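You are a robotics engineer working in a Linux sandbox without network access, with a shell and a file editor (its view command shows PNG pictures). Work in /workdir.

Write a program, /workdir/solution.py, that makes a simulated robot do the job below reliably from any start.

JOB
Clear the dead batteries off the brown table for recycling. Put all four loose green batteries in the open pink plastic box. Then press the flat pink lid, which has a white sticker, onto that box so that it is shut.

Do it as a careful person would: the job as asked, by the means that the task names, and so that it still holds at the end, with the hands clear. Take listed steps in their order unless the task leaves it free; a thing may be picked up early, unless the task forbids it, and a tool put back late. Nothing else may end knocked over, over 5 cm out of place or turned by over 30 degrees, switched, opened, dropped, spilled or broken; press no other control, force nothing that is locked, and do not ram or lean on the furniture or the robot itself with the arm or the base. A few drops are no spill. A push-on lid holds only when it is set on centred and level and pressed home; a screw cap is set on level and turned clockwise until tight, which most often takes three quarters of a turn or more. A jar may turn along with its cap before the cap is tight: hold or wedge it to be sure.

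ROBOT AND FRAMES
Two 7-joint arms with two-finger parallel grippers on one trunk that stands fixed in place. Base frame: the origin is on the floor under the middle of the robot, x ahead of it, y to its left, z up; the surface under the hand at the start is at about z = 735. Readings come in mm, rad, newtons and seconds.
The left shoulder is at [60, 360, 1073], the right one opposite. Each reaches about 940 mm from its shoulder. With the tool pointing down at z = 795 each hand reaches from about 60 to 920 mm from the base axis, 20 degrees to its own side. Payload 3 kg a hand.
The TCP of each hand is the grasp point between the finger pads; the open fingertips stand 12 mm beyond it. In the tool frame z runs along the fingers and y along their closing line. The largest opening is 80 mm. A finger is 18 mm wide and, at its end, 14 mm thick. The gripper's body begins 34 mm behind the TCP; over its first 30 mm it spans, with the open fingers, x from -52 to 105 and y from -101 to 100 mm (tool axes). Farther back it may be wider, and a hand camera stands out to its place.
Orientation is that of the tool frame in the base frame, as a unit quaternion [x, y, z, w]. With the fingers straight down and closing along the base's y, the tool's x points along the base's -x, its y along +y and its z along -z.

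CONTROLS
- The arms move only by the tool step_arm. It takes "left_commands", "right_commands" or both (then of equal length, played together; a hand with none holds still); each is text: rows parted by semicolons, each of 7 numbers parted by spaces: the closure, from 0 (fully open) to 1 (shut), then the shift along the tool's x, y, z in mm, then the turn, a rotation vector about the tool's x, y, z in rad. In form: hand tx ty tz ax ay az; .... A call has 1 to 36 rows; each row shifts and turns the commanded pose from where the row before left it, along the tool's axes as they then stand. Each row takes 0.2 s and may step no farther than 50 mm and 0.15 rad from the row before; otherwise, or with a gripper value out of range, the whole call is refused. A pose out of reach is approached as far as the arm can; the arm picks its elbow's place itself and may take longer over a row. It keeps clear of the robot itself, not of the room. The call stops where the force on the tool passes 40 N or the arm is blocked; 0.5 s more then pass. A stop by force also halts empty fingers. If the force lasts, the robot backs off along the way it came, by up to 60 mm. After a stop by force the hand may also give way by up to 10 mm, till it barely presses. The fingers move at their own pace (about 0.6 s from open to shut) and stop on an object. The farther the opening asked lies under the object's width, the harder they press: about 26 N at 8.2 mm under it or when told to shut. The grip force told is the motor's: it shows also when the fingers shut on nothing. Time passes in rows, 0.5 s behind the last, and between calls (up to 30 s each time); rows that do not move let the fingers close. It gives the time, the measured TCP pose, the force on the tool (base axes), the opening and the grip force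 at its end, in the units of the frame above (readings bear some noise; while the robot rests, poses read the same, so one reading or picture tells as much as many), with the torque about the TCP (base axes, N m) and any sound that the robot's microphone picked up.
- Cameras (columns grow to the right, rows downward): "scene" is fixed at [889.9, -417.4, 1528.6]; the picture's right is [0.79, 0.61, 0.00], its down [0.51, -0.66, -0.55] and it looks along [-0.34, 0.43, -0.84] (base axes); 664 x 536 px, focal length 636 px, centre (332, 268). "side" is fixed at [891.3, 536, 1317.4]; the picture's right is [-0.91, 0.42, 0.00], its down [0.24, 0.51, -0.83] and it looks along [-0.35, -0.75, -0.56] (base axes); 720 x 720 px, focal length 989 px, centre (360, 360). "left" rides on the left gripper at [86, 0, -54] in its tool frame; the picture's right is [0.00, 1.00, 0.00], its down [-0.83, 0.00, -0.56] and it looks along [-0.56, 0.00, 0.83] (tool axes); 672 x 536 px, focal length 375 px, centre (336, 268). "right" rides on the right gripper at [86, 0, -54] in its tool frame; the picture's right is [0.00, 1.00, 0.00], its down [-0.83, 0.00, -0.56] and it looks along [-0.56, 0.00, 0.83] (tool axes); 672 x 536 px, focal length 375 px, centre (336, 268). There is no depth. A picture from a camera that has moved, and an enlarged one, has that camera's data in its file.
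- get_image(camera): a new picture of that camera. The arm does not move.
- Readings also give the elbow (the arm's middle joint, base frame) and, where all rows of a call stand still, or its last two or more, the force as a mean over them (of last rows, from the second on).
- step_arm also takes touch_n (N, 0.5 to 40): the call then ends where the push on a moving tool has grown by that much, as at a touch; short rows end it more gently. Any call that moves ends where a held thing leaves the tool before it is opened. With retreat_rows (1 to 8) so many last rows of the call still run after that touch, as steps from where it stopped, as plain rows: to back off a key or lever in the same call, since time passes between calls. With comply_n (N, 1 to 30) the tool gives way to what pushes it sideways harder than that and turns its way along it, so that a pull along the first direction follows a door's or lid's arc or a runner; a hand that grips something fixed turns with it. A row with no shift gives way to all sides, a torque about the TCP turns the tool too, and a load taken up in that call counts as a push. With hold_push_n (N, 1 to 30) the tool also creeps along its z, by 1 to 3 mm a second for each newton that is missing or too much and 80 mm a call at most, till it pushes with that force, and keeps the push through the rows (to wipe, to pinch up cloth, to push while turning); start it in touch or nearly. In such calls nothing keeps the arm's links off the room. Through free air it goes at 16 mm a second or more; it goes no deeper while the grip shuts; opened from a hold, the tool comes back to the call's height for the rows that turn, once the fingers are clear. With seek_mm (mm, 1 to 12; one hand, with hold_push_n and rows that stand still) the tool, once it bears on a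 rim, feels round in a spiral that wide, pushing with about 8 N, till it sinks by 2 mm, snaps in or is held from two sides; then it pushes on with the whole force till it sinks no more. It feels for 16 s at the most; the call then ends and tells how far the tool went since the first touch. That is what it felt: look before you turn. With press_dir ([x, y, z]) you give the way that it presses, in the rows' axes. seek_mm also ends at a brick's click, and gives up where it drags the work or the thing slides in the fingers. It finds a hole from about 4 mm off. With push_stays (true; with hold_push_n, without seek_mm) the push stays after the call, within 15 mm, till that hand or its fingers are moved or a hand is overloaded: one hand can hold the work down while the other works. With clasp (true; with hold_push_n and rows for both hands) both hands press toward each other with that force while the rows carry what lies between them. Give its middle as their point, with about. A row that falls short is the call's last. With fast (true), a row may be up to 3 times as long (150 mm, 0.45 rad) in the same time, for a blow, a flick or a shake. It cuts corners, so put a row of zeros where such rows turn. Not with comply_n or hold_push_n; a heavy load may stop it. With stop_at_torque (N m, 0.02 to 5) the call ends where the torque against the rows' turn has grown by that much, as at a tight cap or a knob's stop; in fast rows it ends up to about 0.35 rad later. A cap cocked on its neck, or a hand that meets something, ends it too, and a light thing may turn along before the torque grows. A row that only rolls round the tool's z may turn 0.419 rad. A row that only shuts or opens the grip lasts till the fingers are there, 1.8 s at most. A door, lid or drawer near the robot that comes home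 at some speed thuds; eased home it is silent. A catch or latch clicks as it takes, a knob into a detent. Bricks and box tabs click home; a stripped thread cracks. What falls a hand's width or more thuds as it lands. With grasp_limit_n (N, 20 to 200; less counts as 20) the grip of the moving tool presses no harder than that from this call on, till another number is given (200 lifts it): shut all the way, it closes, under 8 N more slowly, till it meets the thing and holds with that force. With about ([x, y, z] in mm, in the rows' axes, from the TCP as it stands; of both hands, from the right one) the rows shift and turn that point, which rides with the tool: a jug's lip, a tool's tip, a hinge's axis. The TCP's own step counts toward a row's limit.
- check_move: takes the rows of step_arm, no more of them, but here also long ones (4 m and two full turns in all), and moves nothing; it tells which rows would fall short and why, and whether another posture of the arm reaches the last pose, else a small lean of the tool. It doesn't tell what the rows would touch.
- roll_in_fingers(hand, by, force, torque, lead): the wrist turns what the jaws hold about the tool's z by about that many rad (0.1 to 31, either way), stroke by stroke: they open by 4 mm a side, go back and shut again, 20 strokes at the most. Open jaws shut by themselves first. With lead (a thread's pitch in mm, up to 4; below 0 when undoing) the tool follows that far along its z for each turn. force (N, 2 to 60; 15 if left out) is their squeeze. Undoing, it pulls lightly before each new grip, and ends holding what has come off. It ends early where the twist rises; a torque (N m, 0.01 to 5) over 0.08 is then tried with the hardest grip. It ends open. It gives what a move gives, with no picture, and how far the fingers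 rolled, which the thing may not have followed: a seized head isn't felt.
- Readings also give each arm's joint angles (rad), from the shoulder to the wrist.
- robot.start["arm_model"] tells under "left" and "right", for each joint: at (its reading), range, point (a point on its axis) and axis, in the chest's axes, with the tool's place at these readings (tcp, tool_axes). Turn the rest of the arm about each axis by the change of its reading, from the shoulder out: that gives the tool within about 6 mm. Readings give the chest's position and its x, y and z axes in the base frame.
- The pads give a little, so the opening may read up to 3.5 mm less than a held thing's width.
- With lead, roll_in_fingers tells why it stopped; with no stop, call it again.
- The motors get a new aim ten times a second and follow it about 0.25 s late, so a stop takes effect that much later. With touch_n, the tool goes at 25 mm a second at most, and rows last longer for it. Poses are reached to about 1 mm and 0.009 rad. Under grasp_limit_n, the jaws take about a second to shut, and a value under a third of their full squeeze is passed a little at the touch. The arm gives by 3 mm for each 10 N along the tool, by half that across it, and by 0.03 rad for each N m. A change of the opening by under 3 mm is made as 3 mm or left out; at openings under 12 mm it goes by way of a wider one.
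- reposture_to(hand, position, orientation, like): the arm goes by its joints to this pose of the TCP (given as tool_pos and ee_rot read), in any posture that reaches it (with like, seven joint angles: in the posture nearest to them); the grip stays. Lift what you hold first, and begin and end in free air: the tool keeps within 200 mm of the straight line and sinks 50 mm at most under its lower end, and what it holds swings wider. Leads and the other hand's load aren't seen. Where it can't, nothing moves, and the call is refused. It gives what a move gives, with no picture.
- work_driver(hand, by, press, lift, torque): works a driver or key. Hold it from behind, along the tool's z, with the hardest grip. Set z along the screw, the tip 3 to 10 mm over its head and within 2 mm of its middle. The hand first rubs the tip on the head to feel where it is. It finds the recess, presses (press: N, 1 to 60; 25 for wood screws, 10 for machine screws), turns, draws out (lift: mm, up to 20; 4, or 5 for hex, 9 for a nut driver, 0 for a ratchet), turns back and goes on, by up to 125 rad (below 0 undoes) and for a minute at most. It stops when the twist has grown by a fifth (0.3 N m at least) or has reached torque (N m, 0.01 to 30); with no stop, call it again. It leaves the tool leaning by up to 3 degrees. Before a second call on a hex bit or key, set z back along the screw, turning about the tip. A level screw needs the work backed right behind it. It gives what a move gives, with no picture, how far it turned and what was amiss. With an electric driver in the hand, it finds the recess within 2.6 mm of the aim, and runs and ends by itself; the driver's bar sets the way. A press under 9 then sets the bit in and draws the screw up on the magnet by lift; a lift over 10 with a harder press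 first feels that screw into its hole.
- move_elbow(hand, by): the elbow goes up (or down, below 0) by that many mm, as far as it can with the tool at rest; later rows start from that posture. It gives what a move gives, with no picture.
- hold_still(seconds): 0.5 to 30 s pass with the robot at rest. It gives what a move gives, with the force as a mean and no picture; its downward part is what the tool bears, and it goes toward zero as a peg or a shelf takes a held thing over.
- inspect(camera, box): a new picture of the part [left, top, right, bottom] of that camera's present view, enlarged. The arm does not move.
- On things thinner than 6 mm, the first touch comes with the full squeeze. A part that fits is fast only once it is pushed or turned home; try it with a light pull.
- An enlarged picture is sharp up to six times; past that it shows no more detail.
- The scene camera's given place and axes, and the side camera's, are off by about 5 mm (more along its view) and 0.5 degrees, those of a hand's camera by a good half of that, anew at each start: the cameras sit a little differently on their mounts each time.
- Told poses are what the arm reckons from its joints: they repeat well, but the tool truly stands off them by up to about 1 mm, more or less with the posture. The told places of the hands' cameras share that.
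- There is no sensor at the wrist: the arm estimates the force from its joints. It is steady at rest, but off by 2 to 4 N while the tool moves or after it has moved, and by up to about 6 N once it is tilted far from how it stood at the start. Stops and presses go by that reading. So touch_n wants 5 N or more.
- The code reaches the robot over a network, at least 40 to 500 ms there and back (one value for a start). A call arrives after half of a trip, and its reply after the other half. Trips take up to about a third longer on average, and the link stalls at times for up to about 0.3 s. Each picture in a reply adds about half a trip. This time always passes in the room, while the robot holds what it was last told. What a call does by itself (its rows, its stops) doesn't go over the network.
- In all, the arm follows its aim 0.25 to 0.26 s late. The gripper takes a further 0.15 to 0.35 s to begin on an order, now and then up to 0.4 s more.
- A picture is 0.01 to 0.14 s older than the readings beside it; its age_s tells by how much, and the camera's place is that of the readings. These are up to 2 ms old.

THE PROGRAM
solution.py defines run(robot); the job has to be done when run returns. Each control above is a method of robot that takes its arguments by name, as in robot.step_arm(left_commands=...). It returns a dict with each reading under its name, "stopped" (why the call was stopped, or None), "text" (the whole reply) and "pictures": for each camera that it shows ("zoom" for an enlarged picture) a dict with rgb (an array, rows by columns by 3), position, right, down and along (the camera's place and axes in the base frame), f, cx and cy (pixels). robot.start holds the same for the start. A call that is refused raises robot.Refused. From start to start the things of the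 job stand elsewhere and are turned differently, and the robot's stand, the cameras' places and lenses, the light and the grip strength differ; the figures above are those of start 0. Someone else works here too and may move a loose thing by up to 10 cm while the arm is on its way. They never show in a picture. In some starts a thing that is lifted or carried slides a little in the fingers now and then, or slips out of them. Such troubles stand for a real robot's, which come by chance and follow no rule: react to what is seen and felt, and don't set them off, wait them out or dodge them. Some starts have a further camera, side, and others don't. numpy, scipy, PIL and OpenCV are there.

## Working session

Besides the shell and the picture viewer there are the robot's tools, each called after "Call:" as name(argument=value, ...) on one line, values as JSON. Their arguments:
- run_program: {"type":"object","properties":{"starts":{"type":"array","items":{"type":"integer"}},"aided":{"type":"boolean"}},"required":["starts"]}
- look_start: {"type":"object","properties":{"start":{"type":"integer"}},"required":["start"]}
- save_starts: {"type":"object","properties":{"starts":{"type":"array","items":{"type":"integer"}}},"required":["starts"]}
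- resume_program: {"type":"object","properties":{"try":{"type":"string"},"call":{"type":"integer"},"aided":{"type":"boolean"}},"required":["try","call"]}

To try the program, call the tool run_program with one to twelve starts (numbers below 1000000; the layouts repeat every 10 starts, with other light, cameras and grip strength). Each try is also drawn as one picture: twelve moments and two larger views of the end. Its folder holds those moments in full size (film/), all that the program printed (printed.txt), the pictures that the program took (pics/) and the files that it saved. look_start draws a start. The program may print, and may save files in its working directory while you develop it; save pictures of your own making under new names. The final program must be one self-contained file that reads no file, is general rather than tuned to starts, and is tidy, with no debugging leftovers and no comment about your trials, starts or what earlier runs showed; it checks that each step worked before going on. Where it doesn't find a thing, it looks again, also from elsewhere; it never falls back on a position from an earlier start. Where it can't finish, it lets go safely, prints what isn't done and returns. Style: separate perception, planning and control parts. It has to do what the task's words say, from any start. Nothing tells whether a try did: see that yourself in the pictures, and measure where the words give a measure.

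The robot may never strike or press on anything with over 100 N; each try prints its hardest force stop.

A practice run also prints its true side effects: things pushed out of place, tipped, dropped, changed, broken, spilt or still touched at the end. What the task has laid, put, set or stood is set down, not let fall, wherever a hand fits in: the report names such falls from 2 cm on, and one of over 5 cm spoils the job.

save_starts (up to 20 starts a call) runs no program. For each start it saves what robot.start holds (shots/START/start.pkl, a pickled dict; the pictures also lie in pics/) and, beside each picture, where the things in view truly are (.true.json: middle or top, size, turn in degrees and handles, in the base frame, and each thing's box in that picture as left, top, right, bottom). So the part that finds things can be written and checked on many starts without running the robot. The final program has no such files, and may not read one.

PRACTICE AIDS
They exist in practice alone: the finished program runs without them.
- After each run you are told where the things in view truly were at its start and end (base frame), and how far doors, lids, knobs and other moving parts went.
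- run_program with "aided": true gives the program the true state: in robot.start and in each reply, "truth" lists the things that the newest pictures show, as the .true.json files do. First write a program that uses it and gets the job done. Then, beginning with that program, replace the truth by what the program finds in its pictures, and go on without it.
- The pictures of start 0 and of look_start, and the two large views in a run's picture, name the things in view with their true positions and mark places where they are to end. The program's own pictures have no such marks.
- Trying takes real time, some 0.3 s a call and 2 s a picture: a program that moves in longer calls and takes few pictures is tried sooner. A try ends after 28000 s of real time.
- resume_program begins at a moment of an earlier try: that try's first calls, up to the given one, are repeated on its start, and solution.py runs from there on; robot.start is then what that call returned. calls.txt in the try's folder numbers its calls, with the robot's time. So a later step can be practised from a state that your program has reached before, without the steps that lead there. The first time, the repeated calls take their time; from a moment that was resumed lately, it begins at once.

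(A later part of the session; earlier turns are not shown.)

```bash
            cost += 0.3 * (hand != active) + np.linalg.norm(battery.xy - SHOULDERS[hand][:2]) / 1000
            options.append((cost, battery, hand, direct))
    return min(options, key=lambda option: option[0])[1:] if options else None


@dataclass(frozen=True, eq=False)
class Grip:
    """Where to lower the open fingers, the direction square to their closing line, and their room."""
    xy: np.ndarray
    angle: float
    opening: float
    width: float
    room: float


def choose_grip(spot, width, openings, clutter):
    """The opening and sideways shift that leave the fingers the most room on both their sides."""
    def room_outside(middle, opening, height, distances):
        patch = [(along, side * (opening / 2 + out)) for side in (-1, 1)
                 for along in np.linspace(-0.5, 0.5, 5) * FINGER_WIDTH
                 for out in np.linspace(3, finger_thickness(height), 6)]
        return clutter.grid.read(distances, middle + np.array(patch) @ spot.axes).min()

    best = None
    for opening in openings:
        play = (opening - width) / 2
        for shift in sorted(np.arange(-int(play), int(play) + 1), key=abs):
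            middle = spot.at((0, shift))
            room = min(play - abs(shift),
                       room_outside(middle, opening, BATTERY.high, clutter.from_low),
                       room_outside(middle, opening, BOX.high, clutter.from_tall))
            if best is None or room > best.room:
                best = Grip(middle, spot.angle, opening, width, room)
    return best


def grip_battery(battery, clutter):
    """A grip across the battery, or one on its ends where its sides are hemmed in."""
    across = choose_grip(battery, BATTERY.width, (32, 28, 24, 21), clutter)
    if across.room >= 2:
        return across
    ends = choose_grip(replace(battery, angle=battery.angle + math.pi / 2), BATTERY.length,
                       (68, 62, 57), clutter)
    return ends if ends.room > across.room else across


def grip_lid(lid, tab, clutter):
    """A grip across the lid's middle, with one finger on the tab."""
    middle = replace(lid, xy=lid.at((0, tab * LID_TAB / 2)))
    return choose_grip(middle, LID.width + LID_TAB, (FULL_OPENING,), clutter)


def plan_slot(box, inside):
    """Where along the box to lower a battery, and where to slide it to before letting go.

    The batteries lie crosswise. The fingers need more room than a battery, so each one is lowered
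    at the free end and sweeps the others on toward the far end.
    """
    if not inside:
        return -SLOT_LIMIT, -SLOT_LIMIT
    places = np.array([box.local(battery.xy)[0] for battery in inside])
    skews = np.array([abs(wrap(battery.angle - box.angle - math.pi / 2)) for battery in inside])
    widths = BATTERY.width * np.cos(skews) + BATTERY.length * np.sin(skews)
    side = min((1, -1), key=lambda side: (side * places + widths / 2).max())
    finger = finger_thickness(BATTERY.width / 2)
    lower = (side * places + widths / 2).max() + BATTERY.width / 2 + finger + 5
    lower = np.clip(lower, -SLOT_LIMIT, SLOT_LIMIT)
    packed = np.where(skews < 0.5, BATTERY.width, widths).sum() - INNER_HALF
    release = np.clip(packed + RELEASE_OPENING / 2 + finger + 0.5, -SLOT_LIMIT, lower)
    return side * lower, side * (lower if len(inside) >= BATTERY_COUNT - 1 else release)


def pitched(hand, spot, z, pitch, present=None):
    """The pose over a spot with the fingers closing across it and tilted forward along it."""
    yaw = facing(hand, spot.xy, spot.angle, present)
    return Pose(spot.xy, z, yaw, pitch * heading(yaw))


def lid_pitch(hand, lid):
    """The least pitch at which the hand can take the lid, with both fingertips down. Else None."""
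    for pitch in np.radians(np.arange(0, 6.1, 0.5)):
        if within_reach(hand, pitched(hand, lid, GRIP_Z - 3, pitch)):
            return pitch
    return None


def choose_closer(box, lid):
    """The hand that shuts the box, its pitch, and whether it reaches the lid by itself.

    A pitch that is kept from taking the lid to setting it leaves the lid level; other lean tilts it.
    """
    options = []
    for hand in SIDES:
        at_lid = lid_pitch(hand, lid)
        for pitch in np.radians(np.arange(0, 6.1, 0.5)):
            tilt = lean_needed(hand, pitched(hand, box, LID_ON_BOX_Z - 3, pitch))
            direct = at_lid is not None and pitch >= at_lid
            if tilt <= MOST_LID_TILT:
                cost = math.degrees(tilt + pitch / 5) + 2.0 * (not direct)
                options.append((cost + np.linalg.norm(box.xy - SHOULDERS[hand][:2]) / 1000,
                                hand, pitch, direct))
    return min(options, key=lambda option: option[0])[1:] if options else None


def seating_pose(hand, box, hold, present):
    """The pose that sets the held lid on the rim: centred, and as level as the arm's reach allows."""
    def pose_for(axes):
        return Pose.of(lifted(box.xy, RIM_Z) - axes @ hold.base, axes)

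    lid_axes = present.axes @ hold.axes
    angle = math.atan2(lid_axes[1, 0], lid_axes[0, 0])
    level = pose_for(level_axes(angle + wrap(box.angle - angle)) @ hold.axes.T)
    tilt = lean_needed(hand, level.raised(level.z - 2))
    return pose_for(leaned(hand, level, tilt).axes) if tilt <= MOST_LID_TILT + 0.02 else None


def free_place(grid, bare, radius, hands, near):
    """A bare place of the table, close to the given one, that all those hands reach plumb."""
    room = grid.room(bare)
    for hand in hands:
        room[np.linalg.norm(grid.xy - SHOULDERS[hand][:2], axis=-1) > ARM_REACH + 50] = 0
    score = np.minimum(room, radius + 25) - 0.08 * np.linalg.norm(grid.xy - near, axis=-1)
    score[room < 0.75 * radius] = -math.inf
    cell = np.unravel_index(score.argmax(), score.shape)
    return grid.xy[cell] if score[cell] > -math.inf else None


E
cat > p3.py <<'E'
# ======================================================================================
# Control
# ======================================================================================

TOUCH_N = 6.0
PRESS_N = 22.0
MOST_ROWS = 36
MOST_SETBACKS = 12
WORK_AREA = (np.array([700.0, 0.0]), np.array([300.0, 460.0]))
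LOOKOUTS = [(520, 170, 1050), (700, 110, 980), (420, 90, 1000), (580, 380, 1000)]


class Setback(Exception):
    """A step didn't work out; the job goes on from a fresh look at the table."""


class Link:
    """The robot, with its newest readings and the sounds that it has heard."""

    def __init__(self, robot):
        self.robot, self.readings, self.sounds = robot, robot.start, []

    def step(self, **arguments):
        self.readings = self.robot.step_arm(**arguments)
        self.sounds += [line for line in self.readings['text'].splitlines() if 'heard' in line]
        return self.readings


class Hand:
    """One arm with its gripper and camera. Each move is reckoned from the measured pose."""

    def __init__(self, link, name):
        self.link, self.name = link, name
        self.opening = FULL_OPENING
        self.load, self.held_gap = None, 0.0
        self.mount = None

    @property
    def pose(self):
        readings = self.link.readings
        return Pose.of(np.array(readings[self.name + '_tool_pos']),
                       Rotation.from_quat(readings[self.name + '_ee_rot']).as_matrix())

    @property
    def gap(self):
        return self.link.readings[self.name + '_finger_gap']

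    @staticmethod
    def path(start, goal, stride=35.0):
        """The steps of a straight move, each along the tool's axes as they then stand."""
        turn = abs(goal.yaw - start.yaw) + np.linalg.norm(np.subtract(goal.lean, start.lean))
        count = math.ceil(max(np.linalg.norm(goal.position - start.position) / stride, turn / 0.13, 1))
        poses = [start.toward(goal, k / count) for k in range(count + 1)]
        return [np.r_[(b.position - a.position) @ a.axes,
                      Rotation.from_matrix(a.axes.T @ b.axes).as_rotvec()]
                for a, b in zip(poses, poses[1:])]

    def play(self, steps, **options):
        """Run the steps; returns why they were stopped, or None. Notices a lost load."""
        closure = 1 - self.opening / FULL_OPENING
        rows = [' '.join(f'{value:.5f}' for value in (closure, *step)) for step in steps]
        stopped = None
        while rows and not stopped:
            commands = {self.name + '_commands': ';'.join(rows[:MOST_ROWS])}
            stopped = self.link.step(**commands, **options)['stopped']
            rows = rows[MOST_ROWS:]
        if self.load and self.gap < self.held_gap - 5:
            self.load = None
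            raise Setback(f'something slipped out of the {self.name} hand')
        return stopped

    def rest(self, rows=1, **options):
        return self.play([np.zeros(6)] * rows, **options)

    def move(self, goal, within=3.0, stride=35.0):
        """Go straight to the pose, and correct till the tool is that close to it."""
        for _ in range(3):
            stopped = self.play(self.path(self.pose, goal, stride) + [np.zeros(6)])
            miss = np.linalg.norm(self.pose.position - goal.position)
            if stopped or miss <= within:
                break
        if stopped or miss > max(within, 4.0):
            raise Setback(f'the {self.name} hand did not get to its aim: {stopped or "out of reach"}')

    def rise(self, z=CARRY_Z):
        if self.pose.z < z - 3:
            self.move(self.pose.raised(z), stride=20.0)

    def travel(self, goal, opening=None):
        """Go to a pose over the table, above all that lies on it."""
        self.rise()
        if opening is not None and not self.load:
            self.opening = opening
        self.move(goal, within=6.0)

    def park(self):
        goal = Pose(np.array([400.0, 400.0 * SIDES[self.name]]), 1000.0)
        if np.linalg.norm(self.pose.position - goal.position) > 20:
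            self.rise()
            self.move(goal, within=20.0)

    def touch_down(self, goal, slack):
        """Sink till the tool touches something, which is due at that pose or up to slack above it.

        Returns how far above the pose it stopped.
        """
        for _ in range(3):
            start, slow = self.pose, goal.raised(goal.z + slack + 4)
            steps = self.path(start, slow, 5.0) if start.z > slow.z else []
            steps += self.path(slow if steps else start, goal.raised(goal.z - 3.5), 1.5)
            self.play(steps, touch_n=TOUCH_N)
            if self.pose.z <= goal.z + slack or self.pose.z > start.z - 1.5:
                break
        return self.pose.z - goal.z

    def set_opening(self, opening):
        self.opening = opening
        self.rest()

    def take(self, grip, pose, shape, slack):
        """Lower the fingers to the table on both sides of a thing, grip it and lift it."""
        self.opening = grip.opening
        self.move(pose.raised(GRIP_Z + 40), within=1.5)
        bottom = pose.raised(TABLE_Z + pose.tip_depth(grip.opening))
        if self.touch_down(bottom, slack) > slack:
            raise Setback('a finger came down on something')
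        self.play(self.path(self.pose, self.pose.raised(self.pose.z + 0.5)))
        self.set_opening(0.0)
        if not grip.width - 6.5 < self.gap < grip.width + 3:
            self.set_opening(grip.opening)
            raise Setback('the fingers missed')
        self.load, self.held_gap = shape, self.gap
        self.rise()

    def let_go(self, opening):
        self.load = None
        self.set_opening(opening)
        self.rise(LOOK_Z)

    def look(self):
        picture = self.link.robot.get_image(camera=self.name)['pictures'][self.name]
        view = View(picture, self.pose.position, self.gap,
                    np.zeros(6) if self.mount is None else self.mount, self.load is BATTERY)
        if self.mount is None and not self.load:
            self.mount = calibrate_mount(view)
            view.mount = view.mount if self.mount is None else self.mount
        return view


class Job:
    """What is known of the table, and the steps of the job."""

    def __init__(self, robot):
        self.link = Link(robot)
        self.hands = {name: Hand(self.link, name) for name in SIDES}
        self.active = None
        self.table = Grid(*WORK_AREA, 2.5)
        self.bare = None
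        self.box = self.lid = None
        self.loose, self.inside = [], []
        self.shut = False

    def use(self, name):
        """The hand to work with, once the other one is out of its way."""
        for other in self.hands.values():
            if other.name != name:
                other.park()
        self.active = name
        return self.hands[name]

    # ---- looking ---------------------------------------------------------------------

    def survey(self):
        """Look over the table, from more places for as long as something is missing."""
        self.box, self.lid, self.loose = None, None, []
        self.bare = np.zeros(self.table.xy.shape[:2], bool)
        for number, (x, y, z) in enumerate(LOOKOUTS):
            for name, side in SIDES.items():
                hand = self.hands[name] if number == 0 else self.use(name)
                if number == 0:
                    self.make_way(name)
                hand.travel(Pose(np.array([x, y * side], float), z), FULL_OPENING)
                self.take_in(hand.look())
            if number == 0 and self.box and len(self.loose) + len(self.inside) != BATTERY_COUNT:
                self.count_inside()
            if self.box and self.lid and len(self.loose) + len(self.inside) >= BATTERY_COUNT:
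                return

    def make_way(self, name):
        for other in self.hands.values():
            if other.name != name and other.pose.z < 900:
                other.park()

    def take_in(self, view):
        """Add what a picture from above shows to what is known."""
        def better(old, new):
            return new if new and (not old or new.quality > old.quality + 0.05) else old

        self.lid = better(self.lid, find_lid(view, self.table))
        self.box = better(self.box, find_box(view, self.table, self.lid))
        self.bare |= view.top_view(view.wood, self.table, TABLE_Z) > 0.5
        earlier, self.loose = self.loose, []
        for battery in loose_batteries(view, Grid(*WORK_AREA, 1.5), self.box):
            twin = min(earlier, key=battery.distance, default=None)
            if twin and twin.distance(battery) < 20:
                earlier.remove(twin)
                battery = better(twin, battery)
            self.loose.append(battery)
        self.loose += [old for old in earlier if not (self.box and self.box.covers(old.xy, BOX))]

    def count_inside(self):
        name = min(SIDES, key=lambda name: lean_in_box(name, self.box))
        self.look_into_box(self.use(name), LOOK_Z)

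    def over_box(self, hand, z, along=0.0):
        """The pose over the box that holds a battery crosswise."""
        yaw = facing(hand.name, self.box.xy, self.box.angle + math.pi / 2, hand.pose.yaw)
        lean = lean_in_box(hand.name, self.box)
        if lean > MOST_LEAN:
            raise Setback(f'the box is out of reach of the {hand.name} hand')
        return leaned(hand.name, Pose(self.box.at((along, 0)), z, yaw), lean)

    def measure_box(self, hand, pose_over_box):
        """Measure the box from close above it, following it if it has moved."""
        for _ in range(3):
            hand.travel(pose_over_box())
            view = hand.look()
            box = find_box(view, Grid(self.box.xy, 190, 2.0), self.lid)
            if box is None:
                raise Setback('the box is not where it was')
            box = replace(box, angle=self.box.angle + wrap(box.angle - self.box.angle))
            before, self.box = self.box, box
            if box.distance(before) < 12 and abs(box.angle - before.angle) < 0.15:
                return view
        raise Setback('the box does not stay in place')

    def look_into_box(self, hand, z):
        view = self.measure_box(hand, lambda: self.over_box(hand, z))
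        self.inside = batteries_in_box(view, self.box)

    # ---- batteries -------------------------------------------------------------------

    def stow_next(self):
        choice = choose_battery(self.loose, self.box, self.active)
        if choice is None:
            raise Setback('no hand reaches the loose batteries')
        battery, name, direct = choice
        hand = self.use(name)
        self.loose.remove(battery)
        grip = self.pick_battery(hand, battery)
        if direct and grip.width == BATTERY.width:
            self.put_in_box(hand)
        else:
            spot = self.set_down(hand, SIDES, (grip.xy + self.box.xy) / 2)
            self.loose.append(replace(spot, angle=spot.angle + (grip.width != BATTERY.width) * math.pi / 2))

    def over_table(self, hand, xy, angle):
        lean = lean_at_table(hand.name, xy)
        if lean > MOST_LEAN:
            raise Setback(f'a battery is out of reach of the {hand.name} hand')
        return leaned(hand.name, Pose(xy, LOOK_Z, facing(hand.name, xy, angle, hand.pose.yaw)), lean)

    def pick_battery(self, hand, battery):
        for _ in range(3):
            hand.travel(self.over_table(hand, battery.xy, battery.angle), 32.0)
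            view = hand.look()
            seen = min(loose_batteries(view, Grid(battery.xy, 90, 1.0), self.box),
                       key=battery.distance, default=None)
            if seen is None or seen.distance(battery) > 35:
                raise Setback('a battery is not where it was')
            settled = seen.distance(battery) < 12 and abs(wrap(seen.angle - battery.angle)) < 0.35
            battery = seen
            if settled:
                break
        grip = grip_battery(battery, Clutter(view, battery, BATTERY))
        hand.take(grip, self.over_table(hand, grip.xy, grip.angle), BATTERY, slack=3.0)
        return grip

    def put_in_box(self, hand):
        for attempt in range(3):
            self.look_into_box(hand, CARRY_Z)
            before = len(self.inside)
            lower, release = plan_slot(self.box, self.inside)
            hand.move(self.over_box(hand, CARRY_Z, lower), within=1.5)
            floor = self.over_box(hand, TABLE_Z + BOX_FLOOR + hand.pose.tip_depth(hand.gap), lower)
            height = hand.touch_down(floor, slack=8.0)
            if height <= 8.0:
                break
            hand.rise()
        else:
            raise Setback('the battery does not go down into the box')
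        if abs(release - lower) > 2:
            goal = self.over_box(hand, hand.pose.z + 1.0, release)
            hand.play(hand.path(hand.pose, hand.pose.raised(goal.z)) +
                      hand.path(hand.pose.raised(goal.z), goal, 4.0), touch_n=2 * TOUCH_N)
        hand.let_go(RELEASE_OPENING)
        self.look_into_box(hand, LOOK_Z)
        if len(self.inside) <= before:
            raise Setback('the battery does not show in the box')

    def set_down(self, hand, hands, near):
        """Lay the load on a bare place that those hands reach."""
        radius = 80.0 if hand.load is LID else 45.0
        xy = free_place(self.table, self.bare, radius, hands, near)
        if xy is None:
            raise Setback('there is no bare place on the table')
        pitch = hand.pose.lean @ heading(hand.pose.yaw) if hand.load is LID else 0.0
        pose = pitched(hand.name, Spot(xy, 0.0), CARRY_Z, pitch)
        hand.travel(pose)
        if hand.touch_down(pose.raised(TABLE_Z + pose.tip_depth(hand.gap)), slack=8.0) > 8.0:
            raise Setback('the place is not bare')
        hand.let_go(min(hand.gap + 10, FULL_OPENING))
        self.bare &= np.linalg.norm(self.table.xy - xy, axis=-1) > radius - 15
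        return Spot(xy, pose.yaw)

    # ---- lid -------------------------------------------------------------------------

    def shut_box(self):
        choice = choose_closer(self.box, self.lid)
        if choice is None:
            raise Setback('no hand reaches the box')
        name, pitch, direct = choice
        if not direct:
            return self.pass_lid(next(other for other in SIDES if other != name))
        hand = self.use(name)
        view = self.measure_box(hand, lambda: self.over_rim(hand, pitch))
        hold = self.pick_lid(hand, pitch)
        self.press_lid(hand, hold, pitch)

    def over_rim(self, hand, pitch, z=CARRY_Z):
        pose = pitched(hand.name, self.box, LID_ON_BOX_Z, pitch, hand.pose.yaw)
        tilt = lean_needed(hand.name, pose)
        if tilt > MOST_LID_TILT:
            raise Setback(f'the box is out of reach of the {hand.name} hand')
        return leaned(hand.name, pose, tilt).raised(z)

    def pass_lid(self, name):
        pitch = lid_pitch(name, self.lid)
        if pitch is None:
            raise Setback('no hand reaches the lid')
        hand = self.use(name)
        self.pick_lid(hand, pitch)
        self.lid = self.set_down(hand, SIDES, (self.lid.xy + self.box.xy) / 2)

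    def pick_lid(self, hand, pitch):
        for _ in range(3):
            pose = pitched(hand.name, self.lid, LOOK_Z, pitch, hand.pose.yaw)
            if not within_reach(hand.name, pose.raised(GRIP_Z)):
                raise Setback(f'the lid is out of reach of the {hand.name} hand')
            hand.travel(pose, FULL_OPENING)
            view = hand.look()
            lid = find_lid(view, Grid(self.lid.xy, 190, 2.0))
            if lid is None:
                raise Setback('the lid is not where it was')
            before, self.lid = self.lid, lid
            if lid.distance(before) < 12 and abs(wrap(lid.angle - before.angle)) < 0.15:
                break
        grip = grip_lid(lid, tab_side(view, lid), Clutter(view, lid, LID))
        pose = pitched(hand.name, Spot(grip.xy, grip.angle), LOOK_Z, pitch, hand.pose.yaw)
        hand.take(grip, pose, LID, slack=1.6)
        guess = Hold((lifted(lid.xy, TABLE_Z) - pose.raised(GRIP_Z + 0.5).position) @ pose.axes,
                     pose.axes.T @ level_axes(pose.yaw))
        hold = find_hold(hand.look(), guess)
        if hold is None:
            raise Setback('the lid does not sit well in the hand')
        return hold

    def press_lid(self, hand, hold, pitch):
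        for _ in range(2):
            hand.travel(self.over_rim(hand, pitch, CARRY_Z + 3))
            view = hand.look()
            hold = find_hold(view, hold)
            if hold is None:
                raise Setback('the lid does not sit well in the hand')
            box = box_under_lid(view, self.box, hold)
            if box.distance(self.box) > 3 or abs(wrap(box.angle - self.box.angle)) > 0.04:
                raise Setback('the box is not where it was')
            seat = seating_pose(hand.name, self.box, hold, hand.pose)
            if seat is None:
                raise Setback(f'the box is out of reach of the {hand.name} hand')
            hand.move(seat.raised(seat.z + 7), within=0.6)
            self.link.sounds.clear()
            if hand.touch_down(seat, slack=4.0) <= 4.0 and self.push_home(hand):
                hand.let_go(FULL_OPENING)
                return self.check_shut(hand)
        raise Setback('the lid does not snap on')

    def push_home(self, hand):
        hand.rest(8, hold_push_n=PRESS_N)
        hand.rest(2)
        return any('snap' in sound or 'click' in sound for sound in self.link.sounds)

    def check_shut(self, hand):
        lid = refine(hand.look(), LID_WITH_SKIRT, self.box, RIM_Z, play=(1.0, 0.01), reaches=(20, 10, 5, 3))
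        self.shut = True

    # ---- the whole job ---------------------------------------------------------------

    def free_hands(self):
        """Lay down whatever a hand still holds."""
        for hand in self.hands.values():
            if hand.load:
                hand.rise()
                self.set_down(hand, [hand.name], hand.pose.xy)

    def work(self):
        self.free_hands()
        self.survey()
        if self.box is None:
            raise Setback('the box is not to be seen')
        while self.loose and len(self.inside) < BATTERY_COUNT:
            self.stow_next()
        if len(self.inside) < BATTERY_COUNT:
            raise Setback('a battery is not to be seen')
        if self.lid is None:
            raise Setback('the lid is not to be seen')
        while not self.shut:
            self.shut_box()

    def run(self):
        for _ in range(MOST_SETBACKS):
            try:
                self.work()
                break
            except (Setback, self.link.robot.Refused) as setback:
                print(f'Looking again, because {setback}.')
        for hand in self.hands.values():
            hand.park()
        print('Done.' if self.shut else 'Not done.')


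def run(robot):
    Job(robot).run()
E
cat > ../debug.py <<'E'


# ---------------- development logging (not part of the final program) ----------------
import pickle as _pk, time as _tm
_LOG = []; _T = {'truth': None}
np.set_printoptions(suppress=True, linewidth=200, precision=1)
def _ts(name):
    out = []
    for t in _T['truth'] or []:
        if t['name'] == name and t['centre'][0] < 900: out.append(t)
    return out
def _err(s, name, view):
    if s is None: return 'None'
    txt = '(%.1f,%.1f,%.1fd q%.2f)' % (*s.xy, math.degrees(s.angle), s.quality)
    ts = _ts(name)
    if not ts: return txt
    t = min(ts, key=lambda t: np.linalg.norm(s.xy - t['centre'][:2])); a = math.radians(t['yaw'])
    c = np.array(t['centre'][:2], float)
    if name == 'battery': a += math.pi/2
    if name == 'box lid': c += 2*heading(a+math.pi/2)
    e = (s.xy-c) @ view.tool_axes[:2, :2]
    return txt + ' err[%.1f %.1f %.1fd]' % (*e, math.degrees(wrap(s.angle-a)))
def _wrap(name, show):
    f = globals()[name]
    def g(*a, **k):
        r = f(*a, **k); print('      ', name, show(r, *a)); return r
    globals()[name] = g
_wrap('find_box', lambda r, v, *a: _err(r, 'plastic box', v))
_wrap('box_under_lid', lambda r, v, *a: _err(r, 'plastic box', v))
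_wrap('find_lid', lambda r, v, *a: _err(r, 'box lid', v))
_wrap('loose_batteries', lambda r, v, *a: ' '.join(_err(b, 'battery', v) for b in r))
_wrap('batteries_in_box', lambda r, v, box: ' '.join('%s/%.0fd/q%.2f' % (box.local(b.xy), math.degrees(wrap(b.angle-box.angle-math.pi/2)), b.quality) for b in r) + ' TRUE ' + ' '.join('%s z%.0f' % (box.local(np.array(t['centre'][:2])), t['centre'][2]) for t in _ts('battery') if box.covers(np.array(t['centre'][:2]), BOX)))
_wrap('calibrate_mount', lambda r, v: None if r is None else np.r_[r[:3], np.degrees(r[3:])].round(2).tolist())
def _sh(r, v, g):
    if r is None: return None
    b, A = r.in_room(v); p = Rotation.from_matrix(A).as_euler('ZYX', degrees=True)
    return 'base %s room %s ypr %s ' % (r.base, b, p) + _err(Spot(b[:2], math.radians(p[0])), 'box lid', v) + str([(t['centre'], t['tilt']) for t in _ts('box lid')])
_wrap('find_hold', _sh)
for _n in ('grip_battery', 'grip_lid'): _wrap(_n, lambda r, *a: 'xy %s open %.0f width %.0f room %.1f' % (r.xy, r.opening, r.width, r.room))
_wrap('plan_slot', lambda r, *a: np.array(r))
_wrap('choose_closer', lambda r, *a: r and (r[0], round(math.degrees(r[1]), 1), r[2]))
_wrap('free_place', lambda r, *a: r)
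_wrap('seating_pose', lambda r, *a: r and (r.position, round(math.degrees(r.yaw), 1), np.degrees(r.lean)))
_step = Link.step
def _lstep(self, **a):
    r = _step(self, **a); _T['n'] = _T.get('n', 0)+1
    h = 'left' if 'left_commands' in a else 'right'
    p = Pose.of(np.array(r[h+'_tool_pos']), Rotation.from_quat(r[h+'_ee_rot']).as_matrix())
    print('%3d %5.1fs %-5s n%-2d %s yaw %.1f lean %s gap %.1f F %s %s %s %s' % (_T['n'], r['clock'], h, a[h+'_commands'].count(';')+1, p.position, math.degrees(p.yaw), np.degrees(p.lean), r[h+'_finger_gap'], np.array(r[h+'_ft_force']),
          {k: v for k, v in a.items() if 'commands' not in k} or '', (r['stopped'] or '')[:110], [l for l in r['text'].splitlines() if 'heard' in l] or ''))
    return r
Link.step = _lstep
_look = Hand.look
def _hlook(self):
    rob = self.link.robot; gi = rob.get_image
    class R:
        def get_image(s, **k):
            r = gi(**k); _T['truth'] = r.get('truth'); _T['pic'] = r['pictures'][k['camera']]; return r
    self.link.robot = R(); _T['n'] = _T.get('n', 0)+1
    print('%3d LOOK %s' % (_T['n'], self.name))
    try: v = _look(self)
    finally: self.link.robot = rob
    _LOG.append(dict(n=_T['n'], hand=self.name, pic={k: x for k, x in _T['pic'].items() if k != 'rgb'}, tcp=v.tcp, gap=v.gap, mount=v.mount, holds=v.holds_battery, lid=self.load is LID, truth=_T['truth']))
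    _pk.dump(_LOG, open('views.pkl', 'wb'))
    if self.load is BATTERY:
        for t in _ts('battery'):
            d = (np.array(t['centre'])-v.tcp) @ v.tool_axes
            if np.linalg.norm(d) < 35: print('       INHAND', d, 'tilt', t['tilt'])
    return v
Hand.look = _hlook
E
cat > ../build.sh <<'E'
#!/bin/bash
# build.sh [debug] [extra files]
cd /workdir/work
cat src/p0.py src/p1.py src/p2.py src/p3.py > ../solution.py
if [ "$1" = debug ]; then shift; cat debug.py "$@" >> ../solution.py; fi
cd ..; python -c "import solution" && wc -l solution.py; rm -rf __pycache__
E
chmod +x ../build.sh; ../build.sh debug; cd /workdir; python work/test1.py b | grep -E "survey|bat 8|lid 79" | cut -c1-220
```

```text
1217 solution.py
13 left survey 991 lid (0.7,-3.0,0.2d q1.00) box (-1.8,3.4,-0.2d q0.94) bats (-1.7,0.1,-1.4d q0.81) (0.0,-1.6,0.3d q0.90) (-1.8,-0.5,0.9d q0.91) 1.0s
13 left lid 795 lid (1.0,-0.4,-0.2d q0.89) box None bats 0.4s
13 left bat 801 lid None box None bats (0.6,0.4,-0.3d q0.93) 0.6s
13 right survey 991 lid (1.7,-5.7,0.3d q1.00) BAD box None bats (-1.3,-1.6,2.8d q0.84) (-1.9,2.7,0.3d q0.78) (0.3,0.8,-1.7d q0.90) (-2.7,4.2,-2.7d q0.88) 1.1s
13 right lid 795 lid (-0.0,-0.5,-0.0d q0.87) box None bats (7.9,-0.6,20.8d q0.68) BAD 0.6s
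13 right bat 801 lid None box None bats (0.3,0.5,0.1d q0.94) 0.5s
2 left survey 990 lid (1.6,-2.5,-0.2d q1.00) box (1.2,-2.2,0.3d q1.00) bats (-1.6,-1.4,-1.5d q0.92) (-0.0,0.1,-0.9d q0.90) (-2.3,0.9,2.2d q0.92) 1.1s
2 left lid 794 lid (1.5,-0.2,-0.2d q0.89) box None bats 0.4s
2 left bat 800 lid None box None bats (5.0,-2.2,-0.0d q0.59) (0.3,-0.2,-0.6d q0.94) 0.7s
2 right survey 990 lid (1.3,-1.8,0.3d q1.00) box (-0.4,0.1,0.6d q1.00) bats (-0.5,0.1,0.6d q0.89) (1.1,0.1,-1.0d q0.92) (0.1,0.3,-2.9d q0.90) (0.2,1.6,-1.4d q0.89) 1.1s
2 right lid 794 lid (-0.4,0.3,0.2d q0.89) box None bats (10.4,-2.0,29.9d q0.57) BAD 0.6s
2 right bat 800 lid None box None bats (1.5,0.5,0.4d q0.94) 0.5s
4 left survey 990 lid (0.5,-3.8,-0.2d q1.00) box (-3.1,-0.6,0.3d q1.00) bats (-2.2,-0.4,-1.1d q0.94) (0.6,2.6,-8.6d q0.83) (0.9,0.6,-1.3d q0.88) (-1.8,3.8,1.4d q0.93) 1.2s
4 left lid 794 lid (0.2,-0.0,-0.1d q0.89) box None bats 0.5s
4 left bat 800 lid None box None bats (7.1,0.3,-0.3d q0.52) BAD (1.4,0.2,-0.3d q0.94) 0.7s
4 right survey 991 lid NOTRUTH(728,149) box (0.3,0.4,0.1d q1.00) bats (0.2,-0.6,0.8d q0.87) (-0.4,0.9,0.5d q0.86) (2.3,-0.5,-1.9d q0.91) (-1.5,1.8,-2.7d q0.88) 1.1s
4 right lid 794 lid (0.3,0.2,-0.1d q0.86) box None bats (-1.2,1.0,-1.0d q0.88) 0.6s
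4 right bat 801 lid None box None bats (2.2,0.0,-0.1d q0.93) 0.5s
6 left survey 990 lid (-0.3,-1.8,0.1d q1.00) box (-0.2,0.7,0.3d q1.00) bats (-0.4,0.3,-1.6d q0.91) (4.4,0.6,-12.1d q0.78) (1.7,-1.5,-0.6d q0.91) (0.7,0.2,0.1d q0.92) 1.1s
6 left lid 795 lid (0.4,0.3,0.0d q0.91) box None bats 0.4s
6 left bat 801 lid None box None bats (5.6,-1.1,4.3d q0.64) (0.9,-0.2,0.1d q0.94) 0.7s
6 right survey 991 lid NOTRUTH(725,146) box (1.3,0.8,0.2d q1.00) bats (0.9,-0.5,0.8d q0.86) (1.8,-0.2,-0.9d q0.85) (2.7,-1.3,-2.1d q0.90) (1.5,-0.4,-2.0d q0.86) 1.2s
6 right lid 795 lid (-0.1,-0.4,0.0d q0.89) box None bats (-0.6,1.4,1.5d q0.89) 0.6s
6 right bat 801 lid None box (0.7,0.2,0.1d q0.97) bats (1.5,0.7,0.0d q0.92) 0.6s
7 left survey 990 lid (0.3,-2.9,-0.0d q1.00) box (1.6,-2.3,0.8d q1.00) bats (-1.8,-0.6,-0.1d q0.92) (-0.8,1.5,0.4d q0.90) (-0.2,1.4,-0.4d q0.93) (-1.4,2.9,0.0d q0.93) 1.1s
7 left lid 795 lid (0.3,-0.0,-0.1d q0.93) box None bats 0.4s
7 left bat 800 lid None box None bats (6.3,0.4,1.7d q0.64) BAD (1.8,0.1,-0.4d q0.94) 0.7s
7 right survey 990 lid (1.8,-3.2,0.1d q0.90) box (3.2,-1.0,0.6d q0.98) bats (-1.9,0.1,0.4d q0.91) (-0.6,0.6,-0.3d q0.90) (-1.9,2.6,-0.1d q0.88) 1.0s
7 right lid 795 lid (0.8,-0.1,-0.0d q0.86) box None bats (-1.3,0.4,1.7d q0.93) 0.6s
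7 right bat 802 lid None box None bats (0.7,0.2,0.1d q0.93) 0.5s
9 left survey 991 lid (0.7,-3.8,0.0d q1.00) box (2.1,-4.9,-0.4d q1.00) bats (-2.5,-0.9,-1.2d q0.92) (-0.4,2.6,-5.6d q0.86) (-0.0,1.0,-0.6d q0.89) (-2.3,4.6,-1.2d q0.93) 1.1s
9 left lid 795 lid (1.8,-0.1,-0.2d q0.89) box (-1.0,-1.3,-0.6d q0.97) bats (1.4,-4.5,-6.0d q0.54) 0.5s
9 left bat 801 lid None box None bats (6.5,-1.5,-4.1d q0.56) BAD (-0.4,0.1,-0.4d q0.94) 0.7s
9 right survey 990 lid NOTRUTH(725,147) box (3.9,-1.7,0.2d q1.00) bats (-2.2,-1.8,0.6d q0.85) (-1.6,0.5,0.4d q0.85) (-0.7,1.2,-1.9d q0.90) (-2.4,3.4,-2.4d q0.89) 1.1s
9 right lid 795 lid (1.1,-0.5,0.2d q0.86) box None bats (-1.0,1.1,1.0d q0.89) 0.6s
9 right bat 801 lid None box None bats (-0.1,-0.6,0.4d q0.92) 0.5s
```

```bash
cd /workdir; ls; ls work work/src runs; wc -l work/src/*.py work/debug.py; cat work/build.sh; cat work/src/p0.py
```

```text
pics
runs
shots
solution.py
start0
work
runs:
002_start0
003_start0
004_start5
005_start5
006_start5
007_start5
008_start13
008_start2
008_start4
008_start6
008_start7
008_start9

work:
ba.py
ba_tool.txt
build.sh
cams_cam.pkl
cams_tool.pkl
data.py
debug.py
geo.py
lib0.py
lib1.py
m1.png
m2.png
mont.py
pad.py
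scene_a.png
scene_b.png
src
t2.py
t3.py
t4.py
test1.py
vis.py

work/src:
p0.py
p1.py
p2.py
p3.py
   80 work/src/p0.py
  387 work/src/p1.py
  247 work/src/p2.py
  433 work/src/p3.py
   70 work/debug.py
 1217 total
#!/bin/bash
# build.sh [debug] [extra files]
cd /workdir/work
cat src/p0.py src/p1.py src/p2.py src/p3.py > ../solution.py
if [ "$1" = debug ]; then shift; cat debug.py "$@" >> ../solution.py; fi
cd ..; python -c "import solution" && wc -l solution.py; rm -rf __pycache__
"""Put the four loose batteries into the pink box, then press its lid on.

Lengths are in mm and angles in rad, in the base frame unless a name says otherwise.
The file has three parts: perception, planning and control.
"""
import math
from dataclasses import dataclass, replace
from functools import cached_property

import cv2
import numpy as np
from scipy.ndimage import gaussian_filter1d, map_coordinates
from scipy.optimize import least_squares
from scipy.spatial.transform import Rotation

TABLE_Z = 735.0
BATTERY_COUNT = 4


@dataclass(frozen=True)
class Shape:
    """A thing's footprint, and the heights over its base between which its outline shows."""
    length: float
    width: float
    low: float
    high: float


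BATTERY = Shape(50.0, 14.0, 0.0, 14.0)
BOX = Shape(122.1, 66.2, 3.7, 31.8)
LID = Shape(126.3, 70.3, 2.0, 3.0)
LID_WITH_SKIRT = Shape(126.3, 70.3, -3.0, 4.0)
RIM_Z = TABLE_Z + 32.0
BOX_FLOOR = 4.0
BOX_WALL = 1.5
LID_TAB = 4.0
STICKER_AREA = 24.0 * 44.0


def wrap(angle, period=math.pi):
    """The angle nearest to zero among those that differ from it by whole periods."""
    return (angle + period / 2) % period - period / 2


def heading(angle):
    return np.array([math.cos(angle), math.sin(angle)])


def lifted(xy, z):
    """Points of the table's plane, put at height z."""
    xy = np.asarray(xy, float)
    return np.concatenate([xy, np.full(xy.shape[:-1] + (1,), z)], axis=-1)


@dataclass(frozen=True, eq=False)
class Spot:
    """Where an oblong thing lies: its middle, its length's direction and how well it was seen."""
    xy: np.ndarray
    angle: float
    quality: float = 0.0

    @property
    def axes(self):
        return np.array([heading(self.angle), heading(self.angle + math.pi / 2)])

    def at(self, local):
        """The places that lie so far along and across the thing."""
        return self.xy + np.asarray(local, float) @ self.axes

    def local(self, xy):
        return (xy - self.xy) @ self.axes.T

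    def covers(self, xy, shape, margin=0.0):
        half = np.array([shape.length, shape.width]) / 2 + margin
        return np.all(np.abs(self.local(xy)) <= half, axis=-1)

    def distance(self, other):
        return float(np.linalg.norm(self.xy - other.xy))
```

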